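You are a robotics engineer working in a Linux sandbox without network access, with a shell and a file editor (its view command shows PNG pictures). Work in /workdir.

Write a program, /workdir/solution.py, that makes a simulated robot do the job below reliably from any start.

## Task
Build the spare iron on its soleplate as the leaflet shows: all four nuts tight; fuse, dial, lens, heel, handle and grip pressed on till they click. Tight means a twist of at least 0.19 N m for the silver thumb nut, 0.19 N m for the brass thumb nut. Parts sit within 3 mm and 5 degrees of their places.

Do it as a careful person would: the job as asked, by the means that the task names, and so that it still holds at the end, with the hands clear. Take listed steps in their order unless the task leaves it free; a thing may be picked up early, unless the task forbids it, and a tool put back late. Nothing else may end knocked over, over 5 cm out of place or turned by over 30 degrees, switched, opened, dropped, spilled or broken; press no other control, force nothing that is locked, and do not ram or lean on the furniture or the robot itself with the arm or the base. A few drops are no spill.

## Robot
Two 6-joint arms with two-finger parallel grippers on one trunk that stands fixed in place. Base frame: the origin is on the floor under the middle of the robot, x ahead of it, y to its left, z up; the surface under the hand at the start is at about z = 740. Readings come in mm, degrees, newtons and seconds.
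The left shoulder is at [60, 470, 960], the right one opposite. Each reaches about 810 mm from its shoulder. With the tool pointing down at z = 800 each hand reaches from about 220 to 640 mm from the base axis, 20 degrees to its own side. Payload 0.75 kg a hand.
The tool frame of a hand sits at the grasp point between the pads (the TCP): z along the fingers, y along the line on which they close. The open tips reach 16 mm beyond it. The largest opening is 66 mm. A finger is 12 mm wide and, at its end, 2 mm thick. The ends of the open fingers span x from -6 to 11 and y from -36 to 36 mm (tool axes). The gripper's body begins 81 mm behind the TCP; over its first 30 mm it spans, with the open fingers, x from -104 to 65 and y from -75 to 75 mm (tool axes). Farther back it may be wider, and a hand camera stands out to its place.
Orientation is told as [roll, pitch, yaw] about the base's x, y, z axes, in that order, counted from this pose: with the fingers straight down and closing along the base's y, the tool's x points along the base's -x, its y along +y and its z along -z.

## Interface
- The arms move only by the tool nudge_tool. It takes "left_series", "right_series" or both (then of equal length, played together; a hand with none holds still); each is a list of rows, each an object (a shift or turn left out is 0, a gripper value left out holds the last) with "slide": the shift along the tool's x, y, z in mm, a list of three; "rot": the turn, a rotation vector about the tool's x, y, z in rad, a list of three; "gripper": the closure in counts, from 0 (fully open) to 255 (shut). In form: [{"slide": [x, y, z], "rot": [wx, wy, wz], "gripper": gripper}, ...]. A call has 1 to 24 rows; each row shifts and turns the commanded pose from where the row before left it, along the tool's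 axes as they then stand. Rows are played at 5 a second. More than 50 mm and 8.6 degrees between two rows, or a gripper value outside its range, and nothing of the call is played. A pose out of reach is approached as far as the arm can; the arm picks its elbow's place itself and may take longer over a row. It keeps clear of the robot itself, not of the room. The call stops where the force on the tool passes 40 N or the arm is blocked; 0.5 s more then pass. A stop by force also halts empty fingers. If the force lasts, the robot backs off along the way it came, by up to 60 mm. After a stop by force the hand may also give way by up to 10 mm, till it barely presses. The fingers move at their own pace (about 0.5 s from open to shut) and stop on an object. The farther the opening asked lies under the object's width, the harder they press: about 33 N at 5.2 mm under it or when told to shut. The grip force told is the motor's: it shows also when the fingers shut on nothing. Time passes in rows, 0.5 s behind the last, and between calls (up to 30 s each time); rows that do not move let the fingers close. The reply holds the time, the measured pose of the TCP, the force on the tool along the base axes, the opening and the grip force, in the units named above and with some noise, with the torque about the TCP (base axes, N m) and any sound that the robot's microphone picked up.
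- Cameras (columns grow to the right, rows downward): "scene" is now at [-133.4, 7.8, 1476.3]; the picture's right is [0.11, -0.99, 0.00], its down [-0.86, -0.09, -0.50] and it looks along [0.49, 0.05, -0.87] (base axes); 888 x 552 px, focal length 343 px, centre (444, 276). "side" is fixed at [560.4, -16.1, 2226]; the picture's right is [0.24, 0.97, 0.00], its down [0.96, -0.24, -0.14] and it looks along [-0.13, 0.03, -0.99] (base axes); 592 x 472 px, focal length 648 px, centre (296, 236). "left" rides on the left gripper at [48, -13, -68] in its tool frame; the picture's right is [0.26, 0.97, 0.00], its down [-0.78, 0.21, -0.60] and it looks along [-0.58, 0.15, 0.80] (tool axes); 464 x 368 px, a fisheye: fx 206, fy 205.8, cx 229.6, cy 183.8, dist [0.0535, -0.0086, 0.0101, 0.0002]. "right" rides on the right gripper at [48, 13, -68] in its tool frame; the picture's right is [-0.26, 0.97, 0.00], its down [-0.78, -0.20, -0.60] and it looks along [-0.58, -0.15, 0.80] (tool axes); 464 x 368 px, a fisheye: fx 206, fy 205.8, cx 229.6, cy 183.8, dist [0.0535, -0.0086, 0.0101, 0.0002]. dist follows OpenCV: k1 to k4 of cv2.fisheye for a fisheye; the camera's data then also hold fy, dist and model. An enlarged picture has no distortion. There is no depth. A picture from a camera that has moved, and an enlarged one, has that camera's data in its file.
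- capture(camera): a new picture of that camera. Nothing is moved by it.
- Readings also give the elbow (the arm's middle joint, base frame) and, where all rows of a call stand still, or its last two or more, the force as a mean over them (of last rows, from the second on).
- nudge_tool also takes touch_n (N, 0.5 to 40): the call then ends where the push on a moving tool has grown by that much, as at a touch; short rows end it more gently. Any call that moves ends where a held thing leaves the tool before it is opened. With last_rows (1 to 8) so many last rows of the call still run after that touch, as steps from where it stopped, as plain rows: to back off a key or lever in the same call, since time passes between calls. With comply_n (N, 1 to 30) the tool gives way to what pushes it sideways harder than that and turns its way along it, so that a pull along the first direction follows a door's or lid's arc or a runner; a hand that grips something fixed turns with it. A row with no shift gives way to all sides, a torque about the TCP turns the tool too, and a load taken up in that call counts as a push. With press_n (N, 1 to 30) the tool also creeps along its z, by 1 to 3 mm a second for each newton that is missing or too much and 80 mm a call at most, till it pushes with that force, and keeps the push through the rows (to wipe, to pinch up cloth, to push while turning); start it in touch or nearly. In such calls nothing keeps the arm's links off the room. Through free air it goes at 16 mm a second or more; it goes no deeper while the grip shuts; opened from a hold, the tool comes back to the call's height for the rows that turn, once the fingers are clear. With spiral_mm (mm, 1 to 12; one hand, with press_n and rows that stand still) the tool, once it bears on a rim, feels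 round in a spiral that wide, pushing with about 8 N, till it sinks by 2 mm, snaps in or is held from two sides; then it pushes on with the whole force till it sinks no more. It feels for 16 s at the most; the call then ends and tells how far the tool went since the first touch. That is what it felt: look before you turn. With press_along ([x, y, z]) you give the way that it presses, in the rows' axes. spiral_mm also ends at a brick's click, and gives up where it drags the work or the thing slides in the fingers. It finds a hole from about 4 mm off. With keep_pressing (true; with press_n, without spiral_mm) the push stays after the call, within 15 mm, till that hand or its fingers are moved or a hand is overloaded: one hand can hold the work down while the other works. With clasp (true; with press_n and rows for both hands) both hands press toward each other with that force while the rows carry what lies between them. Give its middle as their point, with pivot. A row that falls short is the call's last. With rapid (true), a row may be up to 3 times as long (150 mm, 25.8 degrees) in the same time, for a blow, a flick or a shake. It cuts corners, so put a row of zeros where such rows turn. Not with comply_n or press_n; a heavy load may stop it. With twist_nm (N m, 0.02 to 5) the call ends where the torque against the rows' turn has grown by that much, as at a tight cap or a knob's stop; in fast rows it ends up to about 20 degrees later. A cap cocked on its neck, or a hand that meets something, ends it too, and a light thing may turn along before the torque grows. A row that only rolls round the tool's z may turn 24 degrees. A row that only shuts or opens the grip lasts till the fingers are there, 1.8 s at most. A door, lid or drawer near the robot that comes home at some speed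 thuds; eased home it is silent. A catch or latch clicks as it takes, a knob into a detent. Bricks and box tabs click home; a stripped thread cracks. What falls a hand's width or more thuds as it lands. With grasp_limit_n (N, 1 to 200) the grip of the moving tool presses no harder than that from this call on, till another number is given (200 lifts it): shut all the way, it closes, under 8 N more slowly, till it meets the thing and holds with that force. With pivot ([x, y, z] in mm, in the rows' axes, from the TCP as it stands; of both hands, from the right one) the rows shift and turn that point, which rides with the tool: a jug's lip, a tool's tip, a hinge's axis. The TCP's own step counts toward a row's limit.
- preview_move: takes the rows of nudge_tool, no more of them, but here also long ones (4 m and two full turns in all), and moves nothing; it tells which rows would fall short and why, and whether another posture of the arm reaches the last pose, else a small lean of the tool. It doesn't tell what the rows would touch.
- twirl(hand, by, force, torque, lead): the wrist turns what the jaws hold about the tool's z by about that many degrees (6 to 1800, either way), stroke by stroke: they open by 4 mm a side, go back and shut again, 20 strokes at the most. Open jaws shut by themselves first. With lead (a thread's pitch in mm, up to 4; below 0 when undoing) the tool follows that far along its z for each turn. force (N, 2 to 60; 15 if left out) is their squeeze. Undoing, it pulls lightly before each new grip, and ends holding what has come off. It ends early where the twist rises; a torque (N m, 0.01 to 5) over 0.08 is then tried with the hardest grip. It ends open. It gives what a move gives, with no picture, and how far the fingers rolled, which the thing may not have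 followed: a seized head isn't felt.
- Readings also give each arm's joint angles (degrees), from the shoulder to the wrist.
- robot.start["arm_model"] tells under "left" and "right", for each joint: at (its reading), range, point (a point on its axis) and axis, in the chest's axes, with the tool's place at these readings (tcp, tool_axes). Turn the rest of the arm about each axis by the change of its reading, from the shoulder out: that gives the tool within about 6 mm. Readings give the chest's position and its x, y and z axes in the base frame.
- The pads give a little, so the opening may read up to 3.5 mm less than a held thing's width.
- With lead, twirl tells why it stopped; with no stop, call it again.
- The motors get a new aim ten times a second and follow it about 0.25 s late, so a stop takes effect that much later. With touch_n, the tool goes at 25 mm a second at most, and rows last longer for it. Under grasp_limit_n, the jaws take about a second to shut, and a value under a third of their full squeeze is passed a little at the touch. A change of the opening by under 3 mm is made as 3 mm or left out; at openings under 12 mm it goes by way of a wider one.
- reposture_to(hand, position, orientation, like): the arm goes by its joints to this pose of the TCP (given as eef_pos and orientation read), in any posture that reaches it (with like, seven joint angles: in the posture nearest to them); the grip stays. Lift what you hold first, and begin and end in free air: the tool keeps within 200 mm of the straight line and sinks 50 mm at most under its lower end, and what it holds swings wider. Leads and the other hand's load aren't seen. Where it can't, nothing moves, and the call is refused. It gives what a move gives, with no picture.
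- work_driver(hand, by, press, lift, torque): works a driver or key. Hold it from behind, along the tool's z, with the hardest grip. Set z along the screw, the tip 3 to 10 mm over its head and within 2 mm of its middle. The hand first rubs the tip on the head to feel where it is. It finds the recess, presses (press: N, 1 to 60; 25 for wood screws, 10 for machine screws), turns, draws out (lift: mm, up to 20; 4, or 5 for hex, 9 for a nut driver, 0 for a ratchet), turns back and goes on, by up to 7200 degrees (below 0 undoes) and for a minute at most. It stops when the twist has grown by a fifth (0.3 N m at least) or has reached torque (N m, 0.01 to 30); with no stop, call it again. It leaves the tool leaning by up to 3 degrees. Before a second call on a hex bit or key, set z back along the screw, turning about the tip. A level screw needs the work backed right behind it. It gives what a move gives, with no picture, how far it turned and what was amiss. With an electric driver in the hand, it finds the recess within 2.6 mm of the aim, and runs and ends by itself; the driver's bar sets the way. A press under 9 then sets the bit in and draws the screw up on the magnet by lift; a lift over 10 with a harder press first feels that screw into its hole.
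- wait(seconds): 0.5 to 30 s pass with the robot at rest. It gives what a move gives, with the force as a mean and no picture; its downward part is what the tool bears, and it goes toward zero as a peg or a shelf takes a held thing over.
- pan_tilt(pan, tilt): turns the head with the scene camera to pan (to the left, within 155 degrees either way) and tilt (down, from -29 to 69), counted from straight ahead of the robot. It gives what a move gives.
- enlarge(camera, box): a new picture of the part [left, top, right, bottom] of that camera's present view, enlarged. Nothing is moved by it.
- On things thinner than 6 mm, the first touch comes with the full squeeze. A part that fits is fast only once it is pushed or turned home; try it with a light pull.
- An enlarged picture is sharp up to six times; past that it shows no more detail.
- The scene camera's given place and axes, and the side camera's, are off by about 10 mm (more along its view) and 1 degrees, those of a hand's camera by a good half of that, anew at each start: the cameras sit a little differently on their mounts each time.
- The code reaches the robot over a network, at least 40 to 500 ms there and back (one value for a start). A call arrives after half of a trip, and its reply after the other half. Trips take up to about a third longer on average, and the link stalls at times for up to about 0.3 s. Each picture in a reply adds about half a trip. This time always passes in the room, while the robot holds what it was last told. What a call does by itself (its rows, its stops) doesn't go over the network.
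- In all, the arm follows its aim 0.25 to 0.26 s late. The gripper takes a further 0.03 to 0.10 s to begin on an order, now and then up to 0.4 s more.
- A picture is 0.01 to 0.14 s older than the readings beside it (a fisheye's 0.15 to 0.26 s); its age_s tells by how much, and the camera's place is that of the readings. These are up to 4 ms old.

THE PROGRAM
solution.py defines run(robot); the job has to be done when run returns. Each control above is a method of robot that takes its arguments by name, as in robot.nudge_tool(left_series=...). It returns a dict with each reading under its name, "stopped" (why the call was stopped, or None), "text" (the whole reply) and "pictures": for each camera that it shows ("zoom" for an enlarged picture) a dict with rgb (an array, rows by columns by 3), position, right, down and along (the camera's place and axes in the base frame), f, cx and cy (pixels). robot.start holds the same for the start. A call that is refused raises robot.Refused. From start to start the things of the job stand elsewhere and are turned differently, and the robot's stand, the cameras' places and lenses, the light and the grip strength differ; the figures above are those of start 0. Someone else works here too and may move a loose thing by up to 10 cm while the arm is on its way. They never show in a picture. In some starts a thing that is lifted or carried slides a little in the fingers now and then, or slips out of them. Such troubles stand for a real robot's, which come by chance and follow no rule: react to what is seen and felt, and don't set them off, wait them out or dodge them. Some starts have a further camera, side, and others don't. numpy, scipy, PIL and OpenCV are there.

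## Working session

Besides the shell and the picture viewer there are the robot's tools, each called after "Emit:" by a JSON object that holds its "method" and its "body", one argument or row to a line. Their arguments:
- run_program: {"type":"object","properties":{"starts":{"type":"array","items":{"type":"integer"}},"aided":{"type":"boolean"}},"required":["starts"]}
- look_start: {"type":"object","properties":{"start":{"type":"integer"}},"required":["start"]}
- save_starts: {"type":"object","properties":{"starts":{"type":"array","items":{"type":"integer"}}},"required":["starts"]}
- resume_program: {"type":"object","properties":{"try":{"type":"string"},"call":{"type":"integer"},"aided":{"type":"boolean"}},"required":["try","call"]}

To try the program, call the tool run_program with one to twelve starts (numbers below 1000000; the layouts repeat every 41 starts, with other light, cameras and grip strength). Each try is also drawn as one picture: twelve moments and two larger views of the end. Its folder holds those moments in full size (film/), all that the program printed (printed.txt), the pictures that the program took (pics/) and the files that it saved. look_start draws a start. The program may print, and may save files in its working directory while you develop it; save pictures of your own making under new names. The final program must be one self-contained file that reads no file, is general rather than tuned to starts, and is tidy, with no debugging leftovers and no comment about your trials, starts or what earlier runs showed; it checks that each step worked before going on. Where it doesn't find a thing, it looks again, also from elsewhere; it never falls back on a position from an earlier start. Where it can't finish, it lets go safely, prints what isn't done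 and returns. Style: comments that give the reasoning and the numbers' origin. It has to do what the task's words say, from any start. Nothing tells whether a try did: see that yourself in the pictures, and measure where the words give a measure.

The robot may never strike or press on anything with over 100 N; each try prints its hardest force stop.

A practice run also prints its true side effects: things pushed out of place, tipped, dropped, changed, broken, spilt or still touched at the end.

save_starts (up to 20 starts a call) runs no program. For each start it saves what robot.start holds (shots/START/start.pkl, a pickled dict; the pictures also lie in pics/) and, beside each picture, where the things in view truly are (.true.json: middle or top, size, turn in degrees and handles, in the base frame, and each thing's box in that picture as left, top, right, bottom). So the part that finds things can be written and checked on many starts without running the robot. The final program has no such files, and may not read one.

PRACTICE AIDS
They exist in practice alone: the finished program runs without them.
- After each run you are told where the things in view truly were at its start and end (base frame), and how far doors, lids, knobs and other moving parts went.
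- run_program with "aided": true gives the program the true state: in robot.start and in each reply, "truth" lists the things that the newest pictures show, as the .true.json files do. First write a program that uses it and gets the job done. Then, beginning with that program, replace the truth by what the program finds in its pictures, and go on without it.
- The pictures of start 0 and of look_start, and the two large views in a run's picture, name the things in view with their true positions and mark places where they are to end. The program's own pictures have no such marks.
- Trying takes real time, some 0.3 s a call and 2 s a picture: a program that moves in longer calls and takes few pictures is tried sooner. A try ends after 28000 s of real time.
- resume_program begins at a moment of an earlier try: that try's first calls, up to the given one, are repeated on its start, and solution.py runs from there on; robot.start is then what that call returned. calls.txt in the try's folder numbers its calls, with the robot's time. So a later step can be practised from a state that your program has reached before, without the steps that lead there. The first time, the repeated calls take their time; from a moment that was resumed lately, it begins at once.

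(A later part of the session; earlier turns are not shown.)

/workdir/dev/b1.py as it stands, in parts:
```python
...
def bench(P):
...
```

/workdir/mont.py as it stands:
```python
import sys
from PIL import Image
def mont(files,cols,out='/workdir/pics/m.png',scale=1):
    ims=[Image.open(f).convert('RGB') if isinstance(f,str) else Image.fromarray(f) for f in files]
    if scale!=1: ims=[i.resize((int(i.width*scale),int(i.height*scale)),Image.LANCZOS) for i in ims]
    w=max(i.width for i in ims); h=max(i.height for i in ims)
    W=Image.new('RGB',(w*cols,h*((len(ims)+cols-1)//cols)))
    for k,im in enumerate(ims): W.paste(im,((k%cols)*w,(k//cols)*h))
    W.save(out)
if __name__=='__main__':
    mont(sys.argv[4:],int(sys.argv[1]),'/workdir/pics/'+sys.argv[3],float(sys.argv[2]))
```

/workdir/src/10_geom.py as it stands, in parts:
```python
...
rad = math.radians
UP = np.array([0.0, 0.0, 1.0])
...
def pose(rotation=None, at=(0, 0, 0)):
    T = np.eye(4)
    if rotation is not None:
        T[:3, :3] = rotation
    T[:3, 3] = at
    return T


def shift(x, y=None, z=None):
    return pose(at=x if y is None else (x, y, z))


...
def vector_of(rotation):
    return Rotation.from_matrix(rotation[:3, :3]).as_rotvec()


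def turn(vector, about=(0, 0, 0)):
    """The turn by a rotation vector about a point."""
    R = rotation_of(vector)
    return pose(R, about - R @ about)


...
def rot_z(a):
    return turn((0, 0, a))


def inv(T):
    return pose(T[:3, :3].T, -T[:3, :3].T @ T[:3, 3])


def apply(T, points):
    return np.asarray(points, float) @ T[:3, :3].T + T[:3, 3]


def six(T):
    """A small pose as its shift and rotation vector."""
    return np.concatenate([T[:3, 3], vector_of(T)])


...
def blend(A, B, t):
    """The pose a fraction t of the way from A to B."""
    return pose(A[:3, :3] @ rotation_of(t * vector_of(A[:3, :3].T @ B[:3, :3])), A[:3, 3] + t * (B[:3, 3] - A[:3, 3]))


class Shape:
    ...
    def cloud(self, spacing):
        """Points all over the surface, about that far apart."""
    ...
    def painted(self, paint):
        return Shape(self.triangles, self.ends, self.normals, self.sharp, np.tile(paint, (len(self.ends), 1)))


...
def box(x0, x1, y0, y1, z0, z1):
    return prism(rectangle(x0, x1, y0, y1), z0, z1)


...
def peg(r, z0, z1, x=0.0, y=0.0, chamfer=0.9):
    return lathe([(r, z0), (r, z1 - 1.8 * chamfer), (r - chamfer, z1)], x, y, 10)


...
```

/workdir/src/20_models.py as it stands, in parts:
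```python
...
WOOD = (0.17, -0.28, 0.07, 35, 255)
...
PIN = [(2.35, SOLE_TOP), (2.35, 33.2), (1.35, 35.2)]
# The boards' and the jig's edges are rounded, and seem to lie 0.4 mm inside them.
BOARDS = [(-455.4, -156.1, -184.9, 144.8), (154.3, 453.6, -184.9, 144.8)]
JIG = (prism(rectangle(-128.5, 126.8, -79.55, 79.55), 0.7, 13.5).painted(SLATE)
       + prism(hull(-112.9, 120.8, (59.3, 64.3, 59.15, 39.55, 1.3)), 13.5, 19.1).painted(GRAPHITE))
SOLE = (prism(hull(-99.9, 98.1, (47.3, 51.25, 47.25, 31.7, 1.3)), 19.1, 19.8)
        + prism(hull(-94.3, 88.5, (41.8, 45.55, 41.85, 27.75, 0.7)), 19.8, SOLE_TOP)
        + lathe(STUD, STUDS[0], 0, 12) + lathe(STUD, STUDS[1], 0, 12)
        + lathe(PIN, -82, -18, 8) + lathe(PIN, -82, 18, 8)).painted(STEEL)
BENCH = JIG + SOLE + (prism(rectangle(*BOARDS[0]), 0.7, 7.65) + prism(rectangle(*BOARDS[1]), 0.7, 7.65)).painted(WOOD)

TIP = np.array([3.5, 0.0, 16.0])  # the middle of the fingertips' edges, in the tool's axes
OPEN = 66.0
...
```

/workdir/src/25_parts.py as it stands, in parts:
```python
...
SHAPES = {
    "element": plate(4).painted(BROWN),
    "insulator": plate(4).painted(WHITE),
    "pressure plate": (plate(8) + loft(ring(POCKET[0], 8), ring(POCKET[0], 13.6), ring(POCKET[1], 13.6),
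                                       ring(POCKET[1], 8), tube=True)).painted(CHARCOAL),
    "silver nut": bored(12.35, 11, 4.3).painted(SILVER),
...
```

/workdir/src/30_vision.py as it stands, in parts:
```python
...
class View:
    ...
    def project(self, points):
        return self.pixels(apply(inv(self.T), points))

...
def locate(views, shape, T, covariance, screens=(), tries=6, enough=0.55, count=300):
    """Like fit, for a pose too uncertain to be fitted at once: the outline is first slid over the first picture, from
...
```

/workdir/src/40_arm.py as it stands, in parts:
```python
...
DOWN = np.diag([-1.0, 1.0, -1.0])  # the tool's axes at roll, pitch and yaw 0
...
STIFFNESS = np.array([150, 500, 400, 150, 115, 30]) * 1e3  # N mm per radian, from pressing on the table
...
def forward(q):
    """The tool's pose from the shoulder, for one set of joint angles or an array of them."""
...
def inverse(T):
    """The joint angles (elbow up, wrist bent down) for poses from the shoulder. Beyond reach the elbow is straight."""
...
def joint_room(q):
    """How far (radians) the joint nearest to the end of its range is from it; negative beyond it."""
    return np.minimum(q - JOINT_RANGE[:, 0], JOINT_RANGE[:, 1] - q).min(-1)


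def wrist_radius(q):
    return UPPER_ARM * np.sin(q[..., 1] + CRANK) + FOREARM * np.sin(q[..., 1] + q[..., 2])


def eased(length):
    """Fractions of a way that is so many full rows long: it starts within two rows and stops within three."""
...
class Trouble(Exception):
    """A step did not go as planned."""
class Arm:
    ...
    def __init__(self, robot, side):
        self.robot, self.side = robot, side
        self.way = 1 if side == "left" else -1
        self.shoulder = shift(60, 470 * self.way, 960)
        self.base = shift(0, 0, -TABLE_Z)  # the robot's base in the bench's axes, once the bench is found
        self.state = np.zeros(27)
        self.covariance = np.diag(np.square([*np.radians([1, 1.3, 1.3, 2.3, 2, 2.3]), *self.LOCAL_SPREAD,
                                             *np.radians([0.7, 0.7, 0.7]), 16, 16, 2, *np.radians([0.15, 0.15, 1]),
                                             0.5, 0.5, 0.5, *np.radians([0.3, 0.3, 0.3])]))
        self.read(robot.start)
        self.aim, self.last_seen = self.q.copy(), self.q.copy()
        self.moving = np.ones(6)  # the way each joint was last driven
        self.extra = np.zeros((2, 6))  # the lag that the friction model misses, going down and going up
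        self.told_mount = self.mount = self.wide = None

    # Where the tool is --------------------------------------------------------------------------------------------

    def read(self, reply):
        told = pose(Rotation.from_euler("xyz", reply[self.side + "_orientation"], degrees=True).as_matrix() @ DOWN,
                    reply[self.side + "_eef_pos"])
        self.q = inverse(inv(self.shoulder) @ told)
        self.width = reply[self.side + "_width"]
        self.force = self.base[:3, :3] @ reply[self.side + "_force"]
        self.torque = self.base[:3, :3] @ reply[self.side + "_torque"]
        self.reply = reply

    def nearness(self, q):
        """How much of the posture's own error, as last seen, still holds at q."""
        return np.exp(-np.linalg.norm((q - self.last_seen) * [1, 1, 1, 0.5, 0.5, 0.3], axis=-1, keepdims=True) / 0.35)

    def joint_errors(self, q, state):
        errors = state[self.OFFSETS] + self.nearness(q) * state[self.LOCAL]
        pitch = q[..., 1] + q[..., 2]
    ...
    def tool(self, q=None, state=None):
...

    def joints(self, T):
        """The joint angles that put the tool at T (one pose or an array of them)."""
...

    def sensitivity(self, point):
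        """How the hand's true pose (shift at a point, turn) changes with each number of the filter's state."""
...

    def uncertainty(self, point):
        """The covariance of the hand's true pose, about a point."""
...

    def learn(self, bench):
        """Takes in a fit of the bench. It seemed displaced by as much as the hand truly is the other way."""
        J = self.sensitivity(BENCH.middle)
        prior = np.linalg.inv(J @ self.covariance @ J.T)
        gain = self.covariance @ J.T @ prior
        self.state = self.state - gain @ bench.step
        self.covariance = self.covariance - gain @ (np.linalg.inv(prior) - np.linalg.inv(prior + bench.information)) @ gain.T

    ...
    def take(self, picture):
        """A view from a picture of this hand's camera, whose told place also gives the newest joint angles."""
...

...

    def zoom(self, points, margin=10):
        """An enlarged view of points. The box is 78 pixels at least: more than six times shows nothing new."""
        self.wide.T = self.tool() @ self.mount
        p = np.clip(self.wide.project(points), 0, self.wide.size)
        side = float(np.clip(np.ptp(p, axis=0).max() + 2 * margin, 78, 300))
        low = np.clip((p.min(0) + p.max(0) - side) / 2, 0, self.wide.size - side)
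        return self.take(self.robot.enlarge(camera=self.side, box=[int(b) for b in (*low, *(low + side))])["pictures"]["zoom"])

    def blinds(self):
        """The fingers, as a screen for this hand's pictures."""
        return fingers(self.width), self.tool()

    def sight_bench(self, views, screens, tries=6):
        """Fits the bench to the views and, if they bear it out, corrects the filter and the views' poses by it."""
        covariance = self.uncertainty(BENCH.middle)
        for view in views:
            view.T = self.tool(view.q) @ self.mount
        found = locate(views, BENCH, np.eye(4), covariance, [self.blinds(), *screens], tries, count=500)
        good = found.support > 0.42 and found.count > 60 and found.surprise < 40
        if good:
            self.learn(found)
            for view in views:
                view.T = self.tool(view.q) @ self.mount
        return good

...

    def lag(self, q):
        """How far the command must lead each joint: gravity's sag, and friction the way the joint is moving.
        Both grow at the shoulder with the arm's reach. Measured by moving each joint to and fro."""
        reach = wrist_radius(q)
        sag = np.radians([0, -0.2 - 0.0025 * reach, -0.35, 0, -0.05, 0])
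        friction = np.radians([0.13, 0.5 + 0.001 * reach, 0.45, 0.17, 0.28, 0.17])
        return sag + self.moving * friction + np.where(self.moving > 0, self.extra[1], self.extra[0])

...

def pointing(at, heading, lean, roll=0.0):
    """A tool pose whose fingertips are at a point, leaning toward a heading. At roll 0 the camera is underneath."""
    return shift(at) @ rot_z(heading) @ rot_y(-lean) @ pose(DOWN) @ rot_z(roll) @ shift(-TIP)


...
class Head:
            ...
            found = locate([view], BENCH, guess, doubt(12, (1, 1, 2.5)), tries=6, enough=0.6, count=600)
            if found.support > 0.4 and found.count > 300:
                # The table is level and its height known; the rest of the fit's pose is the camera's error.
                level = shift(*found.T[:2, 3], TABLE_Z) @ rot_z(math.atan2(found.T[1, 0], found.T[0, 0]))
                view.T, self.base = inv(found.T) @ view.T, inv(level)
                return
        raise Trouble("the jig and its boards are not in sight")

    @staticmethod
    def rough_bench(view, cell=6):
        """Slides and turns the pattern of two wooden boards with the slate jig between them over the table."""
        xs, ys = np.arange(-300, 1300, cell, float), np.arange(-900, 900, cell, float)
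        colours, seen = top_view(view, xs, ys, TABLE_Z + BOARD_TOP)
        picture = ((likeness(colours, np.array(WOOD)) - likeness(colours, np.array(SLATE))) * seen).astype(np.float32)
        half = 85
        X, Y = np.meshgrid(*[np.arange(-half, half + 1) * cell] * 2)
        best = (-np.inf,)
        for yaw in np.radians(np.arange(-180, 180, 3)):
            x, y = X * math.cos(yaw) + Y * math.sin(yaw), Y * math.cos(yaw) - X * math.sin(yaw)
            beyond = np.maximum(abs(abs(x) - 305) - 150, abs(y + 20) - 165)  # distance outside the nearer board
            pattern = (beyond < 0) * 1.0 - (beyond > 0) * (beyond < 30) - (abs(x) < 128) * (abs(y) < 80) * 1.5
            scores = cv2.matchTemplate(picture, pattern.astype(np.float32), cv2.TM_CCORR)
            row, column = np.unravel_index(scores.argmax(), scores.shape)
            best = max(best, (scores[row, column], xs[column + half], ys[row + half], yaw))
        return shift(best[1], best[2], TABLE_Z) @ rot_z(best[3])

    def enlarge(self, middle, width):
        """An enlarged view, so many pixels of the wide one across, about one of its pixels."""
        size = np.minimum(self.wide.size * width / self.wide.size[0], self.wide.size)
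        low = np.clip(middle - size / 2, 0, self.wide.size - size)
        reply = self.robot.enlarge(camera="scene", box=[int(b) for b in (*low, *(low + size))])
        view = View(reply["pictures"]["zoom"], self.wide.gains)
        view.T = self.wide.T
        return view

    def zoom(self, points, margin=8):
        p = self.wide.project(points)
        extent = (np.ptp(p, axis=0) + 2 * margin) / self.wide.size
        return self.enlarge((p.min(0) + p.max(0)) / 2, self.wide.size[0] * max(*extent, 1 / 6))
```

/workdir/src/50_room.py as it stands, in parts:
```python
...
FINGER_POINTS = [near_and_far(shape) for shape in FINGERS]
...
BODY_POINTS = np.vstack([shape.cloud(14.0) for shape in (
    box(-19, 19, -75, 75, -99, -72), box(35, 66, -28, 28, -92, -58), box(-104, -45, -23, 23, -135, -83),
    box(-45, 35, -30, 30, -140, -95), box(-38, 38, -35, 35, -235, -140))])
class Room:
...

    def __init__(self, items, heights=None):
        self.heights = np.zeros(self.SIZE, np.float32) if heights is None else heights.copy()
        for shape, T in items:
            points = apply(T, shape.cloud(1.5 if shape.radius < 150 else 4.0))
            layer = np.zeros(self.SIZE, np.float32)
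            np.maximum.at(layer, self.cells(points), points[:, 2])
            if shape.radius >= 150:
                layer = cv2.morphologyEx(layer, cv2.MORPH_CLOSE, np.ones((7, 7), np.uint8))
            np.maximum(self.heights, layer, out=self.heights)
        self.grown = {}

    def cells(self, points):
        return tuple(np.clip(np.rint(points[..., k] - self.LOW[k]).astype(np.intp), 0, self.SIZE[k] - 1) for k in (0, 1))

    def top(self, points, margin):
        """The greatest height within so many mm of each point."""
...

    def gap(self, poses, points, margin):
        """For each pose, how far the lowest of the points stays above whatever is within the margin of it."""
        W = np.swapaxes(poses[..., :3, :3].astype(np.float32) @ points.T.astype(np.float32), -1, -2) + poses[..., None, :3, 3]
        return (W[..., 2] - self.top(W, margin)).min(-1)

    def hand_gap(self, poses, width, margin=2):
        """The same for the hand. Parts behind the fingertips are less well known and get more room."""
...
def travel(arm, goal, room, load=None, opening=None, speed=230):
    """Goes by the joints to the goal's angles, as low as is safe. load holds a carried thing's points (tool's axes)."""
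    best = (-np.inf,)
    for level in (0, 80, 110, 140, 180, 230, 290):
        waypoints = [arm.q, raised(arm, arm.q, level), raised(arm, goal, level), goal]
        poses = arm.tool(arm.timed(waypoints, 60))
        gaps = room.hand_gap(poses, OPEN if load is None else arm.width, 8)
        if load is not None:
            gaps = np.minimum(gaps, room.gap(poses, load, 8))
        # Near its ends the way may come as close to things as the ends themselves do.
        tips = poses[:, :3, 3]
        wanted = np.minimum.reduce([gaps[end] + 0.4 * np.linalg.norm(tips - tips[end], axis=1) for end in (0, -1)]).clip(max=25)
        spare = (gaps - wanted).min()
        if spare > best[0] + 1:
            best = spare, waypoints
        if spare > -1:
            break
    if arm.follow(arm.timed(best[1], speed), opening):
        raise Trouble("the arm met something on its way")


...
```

View /workdir/pics/p4.png

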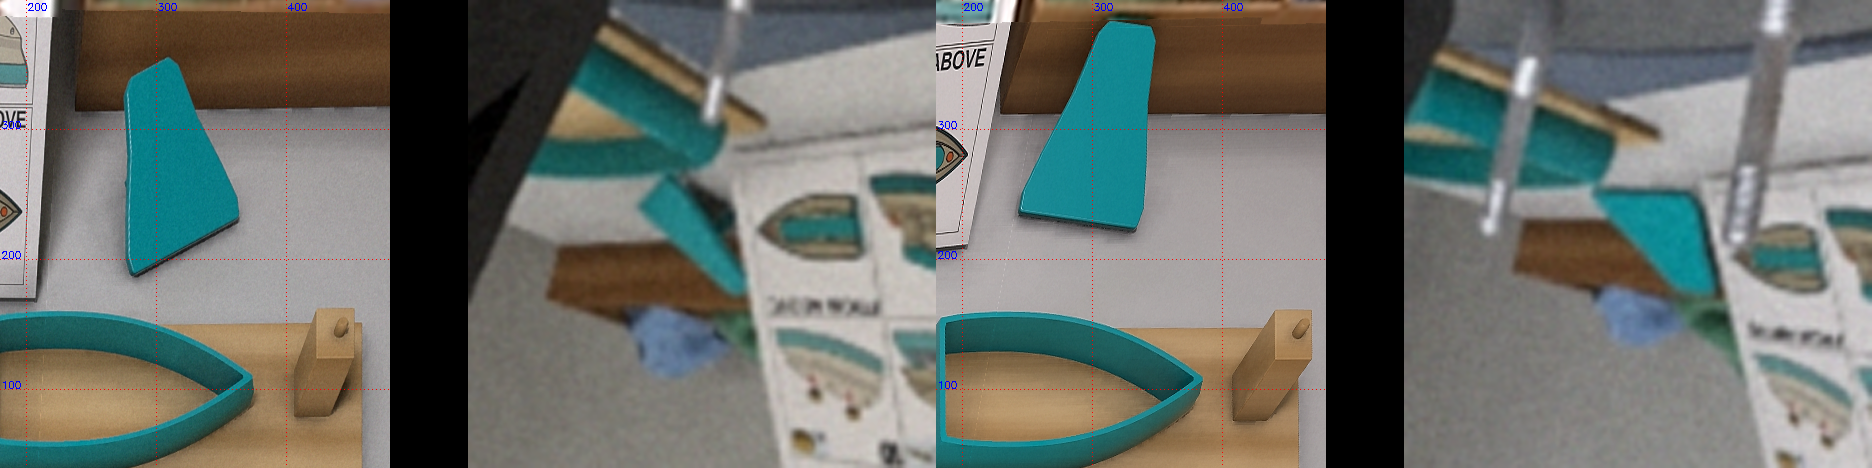

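View /workdir/pics/p5.png

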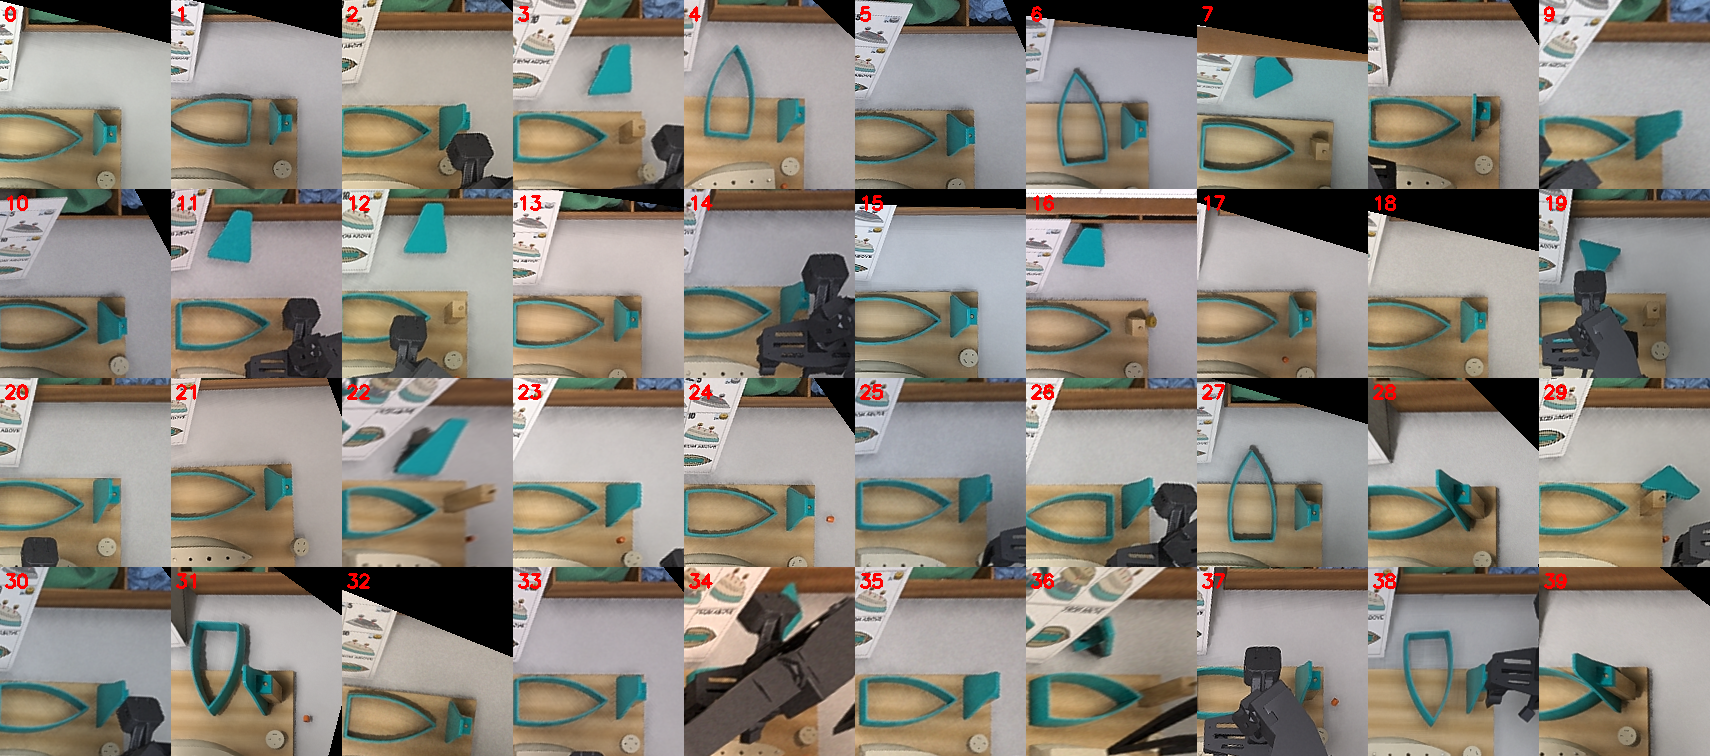

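```bash
cd /workdir
python3 - <<'E'
import re
p='/workdir/src/40_arm.py'; s=open(p).read()
s=s.replace("""        self.moving = np.ones(6)  # the way each joint was last driven
        self.extra = np.zeros((2, 6))  # the lag that the friction model misses, going down and going up
        self.told_mount = self.mount = self.wide = None
""","""        self.moving = np.ones(6)  # the way each joint was last driven
        self.adrift = False  # whether the robot has changed the commanded pose by itself
        self.sounds = ""
        self.told_mount = self.mount = self.wide = self.bench = None
""")
s=s.replace("""        self.reply = reply

""","""        self.reply = reply

    def heard(self, word):
        \"\"\"Whether a sound has been told of since the last time of asking.\"\"\"
        sounds, self.sounds = self.sounds, ""
        return word in sounds

""",1)
s=s.replace("J = self.sensitivity(BENCH.middle)","J = self.sensitivity(self.bench.middle)").replace("self.uncertainty(BENCH.middle)","self.uncertainty(self.bench.middle)").replace("locate(views, BENCH, np.eye(4)","locate(views, self.bench, np.eye(4)")
s=s.replace("def learn(self, bench):","def learn(self, found):").replace("gain @ bench.step","gain @ found.step").replace("prior + bench.information","prior + found.information")
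a=s.index("    def zoom(self, points, margin=10):"); b=s.index("    def blinds(self):")
s=s[:a]+'''    def zoom(self, points, margin=10):
        """An enlarged view of points, at 5.5 pixels to the mm at most: finer than that, knurls hide the outlines."""
        self.wide.T = self.tool() @ self.mount
        p = np.clip(self.wide.project(points), 0, self.wide.size)
        least = self.wide.size[0] * self.wide.f[0] / 5.5 / np.linalg.norm(np.mean(points, 0) - self.wide.T[:3, 3])
        side = float(np.clip(max(np.ptp(p, axis=0).max() + 2 * margin, least), 78, 300))
        low = np.clip((p.min(0) + p.max(0) - side) / 2, 0, self.wide.size - side)
        reply = self.robot.enlarge(camera=self.side, box=[int(b) for b in (*low, *(low + side))])
        return self.take(reply["pictures"]["zoom"])

'''+s[b:]
a=s.index("    def lag(self, q):"); b=s.index("def pointing(")
s=s[:a]+'''    @staticmethod
    def lag(q, moving=0):
        """How far the command must lead each joint: gravity's sag, and friction the way the joint is moving.
        Both grow at the shoulder with the arm's reach. Measured by moving each joint to and fro."""
        reach = wrist_radius(q)
        sag = np.radians([0, -0.2 - 0.0025 * reach, -0.35, 0, -0.05, 0])
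        return sag + moving * np.radians([0.14, 0.42 + 0.0014 * reach, 0.35, 0.17, 0.25, 0.17])

    def give(self, q, point, force):
        """How far the command must lead the joints for the tool to push at a point with a force."""
        reached = apply(self.tool(q), point)
        J = np.array([apply(self.tool(q + 1e-5 * e), point) - reached for e in np.eye(6)]) / 1e-5
        return J @ force / STIFFNESS

    def play(self, aims, opening=None, **options):
        """Commands the joint angles, a set per row. Returns why the robot stopped, or None."""
        rows, here = [], forward(self.aim)
        for there in forward(np.array(aims)):
            move = inv(here) @ there
            pieces = math.ceil(max(np.linalg.norm(move[:3, 3]) / 49, np.linalg.norm(vector_of(move)) / rad(8.5), 1e-9))
            stages = [blend(here, there, k / pieces) for k in range(pieces + 1)]
            for step in (six(inv(a) @ b) for a, b in zip(stages, stages[1:])):
                rows.append({"slide": step[:3].round(4).tolist(), "rot": step[3:].round(7).tolist()})
            here = there
        if opening is not None:
            rows[0]["gripper"] = int(round(255 * (1 - min(opening, OPEN) / OPEN)))
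        self.aim = np.array(aims[-1])
        for first in range(0, len(rows), 24):
            self.read(self.robot.nudge_tool(**{self.side + "_series": rows[first:first + 24]}, **options))
            self.sounds += self.reply["text"]
            if self.reply["stopped"]:
                self.aim, self.adrift = self.q.copy(), True  # the commanded pose is now about the measured one
                return self.reply["stopped"]
        return None

    def place_by_joints(self, aim, **like):
        """An absolute move, after which the commanded pose is known exactly. The rows only ever shift it."""
        T = self.shoulder @ forward(aim)
        angles = Rotation.from_matrix(T[:3, :3] @ DOWN).as_euler("xyz", degrees=True)
        self.read(self.robot.reposture_to(hand=self.side, position=T[:3, 3].tolist(), orientation=angles.tolist(), **like))
        self.aim, self.adrift = aim, False

    def start_up(self):
        """Parks beside the robot, out of the head camera's view of the bench."""
        self.parked = inverse(inv(self.shoulder) @ pose(DOWN, (230, 520 * self.way, 1050)))
        self.place_by_joints(self.parked)

    def regain_command(self):
        try:
            self.place_by_joints(self.q + self.lag(self.q), like=self.reply[self.side + "_joint angles"])
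        except self.robot.Refused:
            pass  # it is tried again after the next move

    def follow(self, path, opening=None, push=0, **options):
        """Follows a path of joint angles, leading them by their lag. A new opening is made before the move."""
        if joint_room(np.array(path)).min() < rad(-5):
            raise Trouble("a move would leave the arm's reach")
        aims, previous = [] if opening is None else [self.aim], self.q
        for q in path:
            self.moving = np.where(abs(q - previous) > rad(0.004), np.sign(q - previous), self.moving)
            aims.append(q + self.lag(q, self.moving) + (self.give(q, TIP, -push * UP) if push else 0))
            previous = q
        return self.play(aims, opening, **options)

    def timed(self, waypoints, speed):
        """Rows along waypoints in joint space, at a speed in mm a second and up to 7.3 degrees a row."""
        waypoints = np.array(waypoints)
        poses = forward(waypoints)
        turns = Rotation.from_matrix(np.swapaxes(poses[:-1, :3, :3], 1, 2) @ poses[1:, :3, :3]).magnitude()
        lengths = np.maximum(np.linalg.norm(np.diff(poses[:, :3, 3], axis=0), axis=1) / (speed / 5),
                             np.maximum(turns, abs(np.diff(waypoints, axis=0)).max(1) * 0.7) / rad(7.3))
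        along = np.concatenate([[0], np.cumsum(lengths + 1e-9)])
        return np.column_stack([np.interp(eased(along[-1]) * along[-1], along, joint) for joint in waypoints.T])

    def line(self, T, speed=100, **options):
        """Goes straight to a pose."""
        here = self.tool()
        return self.follow(self.timed(self.joints(np.array([blend(here, T, t) for t in np.linspace(0, 1, 9)])), speed), **options)

    def rise(self, height, speed=80):
        return self.line(shift(0, 0, height) @ self.tool(), speed)

    def step(self, T, push=0.0, point=TIP):
        """One row toward a pose close by, pushing down at a point of the tool with so many newtons."""
        q = self.joints(T)
        q = q + (self.give(q, point, -push * UP) if push else 0)
        self.moving = np.clip((q - self.q) / rad(0.06), -1, 1)
        return self.play([q + self.lag(q, self.moving)])

    def offset(self, T, point=TIP):
        """How far a point of the tool is from where it would be at pose T."""
        return apply(self.tool(), point) - apply(T, point)

    def settle(self, T, point=TIP, within=0.7, rounds=4):
        """Trims the pose sideways. Each small move lands within about 0.8 mm, so it may take a few."""
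        for _ in range(rounds):
            off = self.offset(T, point)
            if np.hypot(*off[:2]) < within and abs(off[2]) < 2.5:
                break
            self.step(T)

    def lower(self, T, point=TIP, end=0.0, stride=3.0, push=0.0, search=()):
        """Lets the tool down in strides till it is at the height end above pose T, and returns the height reached.

        Friction in the joints drowns the force reading, so a touch shows only as strides that make no headway. The
        tool then pushes, and slides to each of the sideways shifts in search, till it sinks again or all are tried.
        """
        lowest = height = self.offset(T, point)[2]
        stalls, side = 0, np.zeros(2)
        while height > end + 0.8 and stalls < 2 + (len(search) + 1 if push else 0):
            if stalls < 2:
                stopped = self.step(shift(*side, max(height - stride, end) - 1.5 * stalls) @ T)
            else:
                side = side if stalls == 2 else search[stalls - 3]
                stopped = self.step(shift(*side, height - 1) @ T, push, point)
            height = self.offset(T, point)[2]
            if stopped:
                break
            stalls = 0 if height < lowest - (0.6 if stalls < 2 else 1.5) else stalls + 1
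            lowest = min(lowest, height) if stalls < 3 else lowest
        return height

    def relax(self):
        """Commands the pose that the tool has, so that it neither pushes nor creeps."""
        self.play([self.q + self.lag(self.q)])

    def grip(self, opening, **options):
        """Opens or shuts the fingers with the arm relaxed."""
        return self.play([self.q + self.lag(self.q)] * 2, opening, **options)


'''+s[b:]
open(p,'w').write(s)

p='/workdir/src/20_models.py'; s=open(p).read()
a=s.index("# The boards' and the jig's edges"); b=s.index("JIG = ")
s=s[:a]+"# The boards' and the jig's edges are rounded, and seem to lie 0.4 mm inside them.\n"+s[b:]
a=s.index("BENCH = JIG"); b=s.index("TIP = ")
s=s[:a]+'''BOARDS = (box(-455.4, -156.1, -184.9, 144.8, 0.7, 7.65).painted(WOOD), box(154.3, 453.6, -184.9, 144.8, 0.7, 7.65).painted(WOOD))
BENCH = JIG + SOLE + BOARDS[0] + BOARDS[1]
# What stands on the boards: rails for the plates and the grip, pegs for the spacers, and the heel's post.
RACKS = (sum((box(x - 4.5, x + 4.5, y - half, y + half, 8, 16) for x in (-395.5, -330.5)
              for y, half in ((-155, 14), (-78, 24), (9.6, 24), (97.3, 24))), peg(2.7, 8, 16, -251, -35) + peg(2.7, 8, 16, -191, -35)),
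         box(403, 433, 71.5, 107.5, 8, 56.2) + peg(3.5, 56.2, 63, 419.2, 89.4))
TABLE = (-600, 600, -232, 313)

'''+s[b:]
open(p,'w').write(s)

p='/workdir/src/50_room.py'; s=open(p).read()
s=s.replace('''    if arm.follow(arm.timed(best[1], speed), opening):
        raise Trouble("the arm met something on its way")
''','''    stopped = arm.follow(arm.timed(best[1], speed), opening)
    if stopped:
        raise Trouble(f"the arm was stopped on its way ({stopped})")
    if arm.adrift or abs(arm.q - goal).max() > rad(1.8):
        arm.regain_command()
        arm.follow(arm.timed([arm.q, goal], 60))
''')
open(p,'w').write(s)
E
cat > src/55_grasps.py <<'E'


# ---------------------------------------------------------------------------------------------------------------------
# How parts are held, and by which arm. The jig lies at the limit of the arms' reach, so the hands have to lean, and
# a part that no single hold takes from where it lies to where it belongs is set down and taken anew on the way.
# ---------------------------------------------------------------------------------------------------------------------

HOVER = 45.0  # how far above a part the hand looks at it
PLAY = 8.0  # the fingers pass a part at least this much wider than it


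class Grasp:
    """A tool pose in a part's axes, the part's width there, a cost, and how much higher it may be taken if need be."""

    def __init__(self, T, width, cost, slack):
        self.T, self.width, self.cost, self.slack = T, width, cost, slack


def pinches(at, width, floor, heading=0, cost=0.0, slack=3.0, depth=4.0, leans=(0, 10, 20, 27, 34, 41, 48)):
    """Grasps about a point that lean either way along a heading (degrees) and close across it. The fingertips go past
    the point by depth, or till their lower corner (5 mm from their middle) is at the floor."""
    grasps = []
    for lean in sorted({way * rad(lean) for lean in leans for way in (1, -1)}):
        past = min(depth, (at[2] - floor - 5 * abs(math.sin(lean))) / math.cos(lean))
        grasps += [Grasp(pointing(at, rad(heading), lean, roll) @ shift(0, 0, past), width, cost, slack) for roll in (0, math.pi)]
    return grasps


def plate_pinches(floor, slack):
    """A plate's sides are parallel behind its middle (x = -10), and taper ahead of it."""
    return [grasp for x, width, cost in ((-12, 55.8, 0), (-28, 56.5, 0.3), (-45, 56.4, 1.2), (3, 54, 0.8))
            for grasp in pinches((x, 0, 3), width, floor, cost=cost, slack=slack, depth=7)]


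def wall_pinches():
    """The skirt is too wide for the hand, and is taken by its wall: at either side, or at the rear."""
    sides = [grasp for x, y, slope, cost in ((-20, 48.3, -3.5, 0), (-50, 49.1, 0.5, 0.3), (10, 44.3, -12, 0.3), (-75, 48, 4, 1))
             for way in (1, -1) for grasp in pinches((x, way * y, 17), 5.2, 9, way * slope, cost, depth=8)]
    return sides + pinches((-98.2, 0, 17), 5.2, 9, 90, 1.5, depth=8)


class Kind:
    """A kind of part. Its twins are the turns that leave it looking the same; its rests are the ways it can lie."""

    def __init__(self, name, grasps, turns=1, either_end=False, rests=()):
        self.name, self.shape, self.grasps, self.round = name, SHAPES[name], grasps, turns > 2
        ends = [np.eye(4)] + [turn((0, math.pi, 0), self.shape.middle)] * either_end
        self.twins = np.array([rot_z(2 * math.pi * k / turns) @ end for k in range(turns) for end in ends])
        self.rests = [shift(0, 0, -apply(R, self.shape.points)[:, 2].min()) @ R for R in (np.eye(4), *rests)]


def on_side(axis, degrees=90):
    return turn(rad(degrees) * np.eye(3)[axis])


# A fallen heel leans on its lug, 57 degrees from upright, or lies on its back; it can't stand.
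HEEL_GRASPS = (pinches((-1, 0, 5), 36, 1.2, leans=(0, 8, 16, 24, 32, 40, 48))
               + pinches((-23.3, 0, 38), 6.6, 25, 90, 1.5, depth=8)
               + pinches((-23.3, 0, 26), 49.7, 0, 0, 2.5, depth=5, leans=range(0, 110, 12)))
KINDS = {kind.name: kind for kind in (
    # The thin plates lie on rails, which lets the fingertips reach below them.
    Kind("element", plate_pinches(-2.5, 3.4)),
    Kind("insulator", plate_pinches(-2.5, 3.4)),
    Kind("pressure plate", plate_pinches(1.0, 3.0)),
    Kind("silver nut", pinches((0, 0, 5.5), 24.7, 1.5), 24, True, [on_side(1)]),
    Kind("terminal block", pinches((0, 0, 7), 48, 2, cost=0.2) + pinches((0, 0, 9), 18, 6, 90, 0.4, 2.0),
         rests=[on_side(1), on_side(1, -90), on_side(0), on_side(0, -90)]),
    # The thermostat's lowest 5.6 mm go into its pocket.
    Kind("thermostat", pinches((0, 0, 11.5), 31.8, 7, slack=2.0) + pinches((0, 0, 11.5), 25.6, 7, 90, slack=2.0), 2,
         rests=[on_side(1), on_side(0)]),
    Kind("spacer", pinches((0, 0, 8.5), 16, 3, depth=2.5), 24, True, [on_side(1)]),
    Kind("fuse", pinches((0, 0, 7), 23.7, 2, depth=2) + pinches((0, 0, 7), 13.7, 2, 90, depth=2), 2,
         rests=[on_side(1), on_side(0), on_side(1, 180)]),
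    Kind("skirt", wall_pinches()),
    Kind("hood", [grasp for x, width, cost in ((-22, 51.3, 0), (-45, 52, 0.6), (-5, 50.2, 0.4))
                  for grasp in pinches((x, 0, 22), width, 15, cost=cost, depth=6)]),
    Kind("brass nut", pinches((0, 0, 5.5), 24.7, 1.5), 24, True, [on_side(1)]),
    Kind("heel", HEEL_GRASPS, rests=[on_side(1, 56.9), on_side(1, -90)]),
    Kind("lens", pinches((0, 0, 5.5), 14, 1.2, slack=2.0, depth=1.5), 24, rests=[on_side(1), on_side(1, 180)]),
    Kind("dial", [grasp for heading in range(0, 180, 15) for grasp in pinches((0, 0, 6), 39.4, 1.5, heading)]),
    Kind("handle", [grasp for x, width, cost in ((-12, 31.3, 0), (-27, 31, 0.3)) for grasp in pinches(
        (x, 0, 46.4), width, 38, cost=cost, depth=7)]),
    Kind("grip", [grasp for x, width, cost in ((-23, 31, 0), (-45, 33.5, 0.8), (0, 32.3, 0.8)) for grasp in pinches(
        (x, 0, 4), width, -1.0, cost=cost, slack=2.0, depth=6)]))}
del KINDS["heel"].rests[0]


def strain(arm, poses, above):
    """A cost for holding the tool at poses, and a height above them: for leaning, and for joints near their limits."""
    room = np.minimum(joint_room(arm.joints(poses)), joint_room(arm.joints(shift(0, 0, above) @ poses)))
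    lean = np.arccos(np.clip(-poses[..., 2, 2], -1, 1))
    cost = 0.6 * (lean / rad(45)) ** 2 + 1.5 * np.maximum(1 - room / rad(15), 0) ** 2
    return np.where((room > rad(1.5)) & (lean < rad(62)), cost, np.inf)


def needed_rise(room, poses, width):
    """How much higher than the poses the hand has to stay, with its fingers opened round a part of that width."""
    return np.maximum(0.5 - room.hand_gap(poses, min(width + PLAY, OPEN)), 0)


class Station:
    """A pose at which a part is taken or left, with the cost of doing so for each arm, grasp and twin."""

    def __init__(self, kind, T, arms, above, drop=None):
        self.kind, self.T, self.drop, self.checked = kind, T, drop, False
        self.poses = (T @ kind.twins)[None] @ np.array([grasp.T for grasp in kind.grasps])[:, None]
        self.costs, self.rises = np.full((len(arms), *self.poses.shape[:2]), np.inf), np.zeros(self.poses.shape[:2])
        upright = -self.poses[..., 2, 2] > 0.45
        for costs, arm in zip(self.costs, arms):
            costs[upright] = strain(arm, self.poses[upright], above)

    def check(self, room):
        """Rules out what collides. A part may be taken higher by its grasp's slack, and let go of higher by drop."""
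        self.checked = True
        for index, grasp in enumerate(self.kind.grasps):
            tried = np.isfinite(self.costs[:, index]).any(0)
            if tried.any():
                rises = self.rises[index, tried] = needed_rise(room, self.poses[index, tried], grasp.width)
                allowed = grasp.slack if self.drop is None else self.drop
                self.costs[:, index, tried] += np.where(rises <= allowed, 0.15 * rises, np.inf)
        return self


# Places to set a part down, in zones: before the jig, where both arms reach, and on either board.
ZONES = ([[(x + dx, y) for y in (-160, -185, -130) for dx in (0, -25, 25)] for x in (0, -75, 75)]
         + [[(way * x, y) for x in xs for y in (-110, -60, -10, -140, 40)] for way in (1, -1) for xs in ((230, 270), (340, 390, 520))])


def resting_places(kind, room):
    """Poses on free, flat ground: for each rest, heading and zone the first that is."""
    for rest in kind.rests:
        spread = kind.round and abs(rest[2, 2]) > 0.99
        for heading in np.radians([0] if spread else range(0, 360 // (2 if len(kind.twins) == 2 and rest[2, 2] > 0.99 else 1), 20)):
            lying = rot_z(heading) @ rest
            footprint = apply(lying, kind.shape.cloud(6.0)) - apply(lying, kind.shape.middle)
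            for zone in ZONES:
                for x, y in zone:
                    points = footprint + (x, y, 0)
                    level = room.top(points, 12).max()
                    if level < 9 and room.bottom(points, 12).min() > level - 0.5:
                        yield shift(*((x, y) - apply(lying, kind.shape.middle)[:2]), level) @ lying
                        break


class Route:
    """The first leg of a part's way: the arm, its grasp, the tool's pose to take it, and the part's next pose."""

    def __init__(self, cost, arm, grasp, start, target):
        twin = start.costs[arm, grasp].argmin()
        self.cost, self.arm, self.grasp, self.target = cost, arm, start.kind.grasps[grasp], target
        self.twin = start.kind.twins[twin]


def plan(kind, T, home, arms, room, above, drop):
    """The cheapest way from pose T to home, over up to three stops. None if there is none."""
    start, goal = Station(kind, T, arms, HOVER).check(room), Station(kind, home, arms, above, drop).check(room)
    holding = np.array([grasp.cost for grasp in kind.grasps])
    first, last = start.costs.min(2) + holding, goal.costs.min(2)
    stop_cost = 3.0  # every regrasp takes time and can fail

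    def best(onward):
        return np.unravel_index((first + onward).argmin(), first.shape)

    if not np.isfinite(first).any() or not np.isfinite(last).any():
        return None
    if (first + last).min() < first.min() + last.min() + stop_cost:
        return Route((first + last).min(), *best(last), start, None)
    stops = [Station(kind, S, arms, HOVER) for S in resting_places(kind, room)]
    costs = np.array([stop.costs.min(2) for stop in stops]).reshape(-1, *first.shape)
    while True:
        # onward[arm, grasp] is the cost of the rest of the way while holding the part so; via is the next stop.
        onward, via, takes = last, np.full(first.shape, -1), None
        for _ in range(3 if stops else 0):
            taking = (costs + holding + onward).reshape(len(stops), -1)
            takes, through = taking.argmin(1), costs + taking.min(1)[:, None, None] + stop_cost
            via, onward = np.where(through.min(0) < onward, through.argmin(0), via), np.minimum(onward, through.min(0))
        if not np.isfinite((first + onward).min()):
            return None
        hold, way = best(onward), []
        while via[hold] >= 0 and len(way) < 4:
            way.append(via[hold])
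            hold = np.unravel_index(takes[way[-1]], first.shape)
        # Collisions take long to check, so only stops that would be used are checked.
        unchecked = [k for k in way if not stops[k].checked]
        if not unchecked:
            return Route((first + onward).min(), *best(onward), start, stops[way[0]].T if way else None)
        for k in unchecked:
            costs[k] = stops[k].check(room).costs.min(2)
E
python3 - <<'E'
p='/workdir/src/50_room.py'; s=open(p).read()
a=s.index("    def __init__(self, items, heights=None):"); b=s.index("    def cells(self")
s=s[:a]+'''    def __init__(self, items, ground=None):
        if ground is None:
            self.heights = np.full(self.SIZE, -1, np.float32)  # no place to put things, beyond the table's edges
            (left, right), (front, back) = self.cells(np.reshape(TABLE, (2, 2)).T)
            self.heights[left:right, front:back] = 0
        else:
            self.heights = ground.heights.copy()
        for shape, T in items:
            points = apply(T, shape.cloud(1.5 if shape.radius < 150 else 4.0))
            cells = np.array(self.cells(points))
            low, high = cells.min(1), cells.max(1) + 1
            layer = np.full(high - low + 8, -1, np.float32)
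            np.maximum.at(layer, tuple(cells - low[:, None] + 4), points[:, 2])
            layer = cv2.morphologyEx(layer, cv2.MORPH_CLOSE, np.ones((3, 3) if shape.radius < 150 else (7, 7), np.uint8))
            area = self.heights[low[0]:high[0], low[1]:high[1]]
            np.maximum(area, layer[4:-4, 4:-4], out=area)
        self.grown, self.shrunk = {}, {}

'''+s[b:]
s=s.replace('''    def gap(self, poses''','''    def bottom(self, points, margin):
        """The least height within so many mm of each point."""
        if margin not in self.shrunk:
            self.shrunk[margin] = cv2.erode(self.heights, np.ones((2 * margin + 1,) * 2, np.uint8))
        return self.shrunk[margin][self.cells(points)]

    def gap(self, poses''')
open(p,'w').write(s)
E
cd dev; export OMP_NUM_THREADS=1 OPENBLAS_NUM_THREADS=1; python3 -c "
import time;t=time.time()
from dv import *
print(time.time()-t,{k:len(v.grasps) for k,v in KINDS.items()},[len(p) for f in FINGER_POINTS for p in f],len(BODY_POINTS))
import pickle; P=pickle.load(open('parts.pkl','rb')); print(type(P), P.keys() if hasattr(P,'keys') else len(P)); print(P['handle'])"
```

```text
0.5578491687774658 {'element': 104, 'insulator': 104, 'pressure plate': 104, 'silver nut': 26, 'terminal block': 52, 'thermostat': 52, 'spacer': 26, 'fuse': 52, 'skirt': 234, 'hood': 78, 'brass nut': 26, 'heel': 90, 'lens': 26, 'dial': 312, 'handle': 52, 'grip': 78} [327, 232, 336, 230] 542
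<class 'dict'> dict_keys(['teal skirt', 'cream hood', 'handle', 'grip', 'heel', 'brown heating element', 'white insulating plate', 'black pressure plate', 'white spacer', 'silver thumb nut', 'brass thumb nut', 'blue thermostat', 'white terminal block', 'heat dial', 'orange lamp lens'])
({'r': np.float64(-103.2351594428642), 't': np.float64(49.202088684049826), 'wa': np.float64(16.844406259710606), 'wb': np.float64(17.247313134114528), 'wc': np.float64(15.323956167404644), 'xc': np.float64(-23.469613201443224), 'wd': np.float64(16.23240066065739), 'we': np.float64(16.024370731796797), 'l0': np.float64(18.72394337159126), 'l1': np.float64(18.203338725769203), 'z1': np.float64(13.117819418341142), 'l2': np.float64(16.16751241862634), 'z2': np.float64(20.014893040175718), 'l3': np.float64(14.519269998879182), 'z3': np.float64(27.840911401468187), 'l4': np.float64(15.54587885708715), 'b': np.float64(42.65954184669229), 'h': np.float64(50.27842139930558), 'pr': np.float64(2.914326961982118), 'ph': np.float64(55.21341597850089), 'p0': np.float64(-66.11404679116939), 'p1': np.float64(18.943389011155737)}, [(array([[  -0.68,   -0.73,    0.06,  120.8 ],
       [  -0.32,    0.37,    0.87, -333.12],
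       [  -0.66,    0.58,   -0.49,  160.12],
       [   0.  ,    0.  ,    0.  ,    1.  ]]), array([[  -0.99,    0.07,   -0.1 ,  150.59],
       [  -0.07,   -1.  ,   -0.04, -183.08],
       [  -0.1 ,   -0.03,    0.99,    4.53],
       [   0.  ,    0.  ,    0.  ,    1.  ]])), (array([[  -0.68,   -0.24,   -0.69,  291.67],
       [  -0.72,    0.37,    0.58, -279.37],
       [   0.12,    0.9 ,   -0.43,  154.46],
       [   0.  ,    0.  ,    0.  ,    1.  ]]), array([[  -0.99,    0.07,   -0.1 ,  150.33],
       [  -0.07,   -1.  ,   -0.04, -183.14],
       [  -0.1 ,   -0.03,    0.99,    4.84],
       [   0.  ,    0.  ,    0.  ,    1.  ]])), (array([[  0.52,  -0.42,  -0.74, 291.56],
       [ -0.85,  -0.13,  -0.52, -81.91],
       [  0.12,   0.9 ,  -0.43, 153.95],
       [  0.  ,   0.  ,   0.  ,   1.  ]]), array([[  -0.99,    0.07,   -0.1 ,  150.44],
       [  -0.07,   -1.  ,   -0.04, -182.96],
       [  -0.1 ,   -0.03,    0.99,    4.62],
       [   0.  ,    0.  ,    0.  ,    1.  ]])), (array([[   0.84,    0.55,   -0.05,  198.6 ],
       [   0.53,   -0.83,   -0.18, -181.41],
       [  -0.13,    0.12,   -0.98,  234.28],
       [   0.  ,    0.  ,    0.  ,    1.  ]]), array([[  -0.99,    0.07,   -0.1 ,  150.72],
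       [  -0.07,   -1.  ,   -0.04, -182.98],
       [  -0.1 ,   -0.03,    0.99,    4.69],
       [   0.  ,    0.  ,    0.  ,    1.  ]]))])
```

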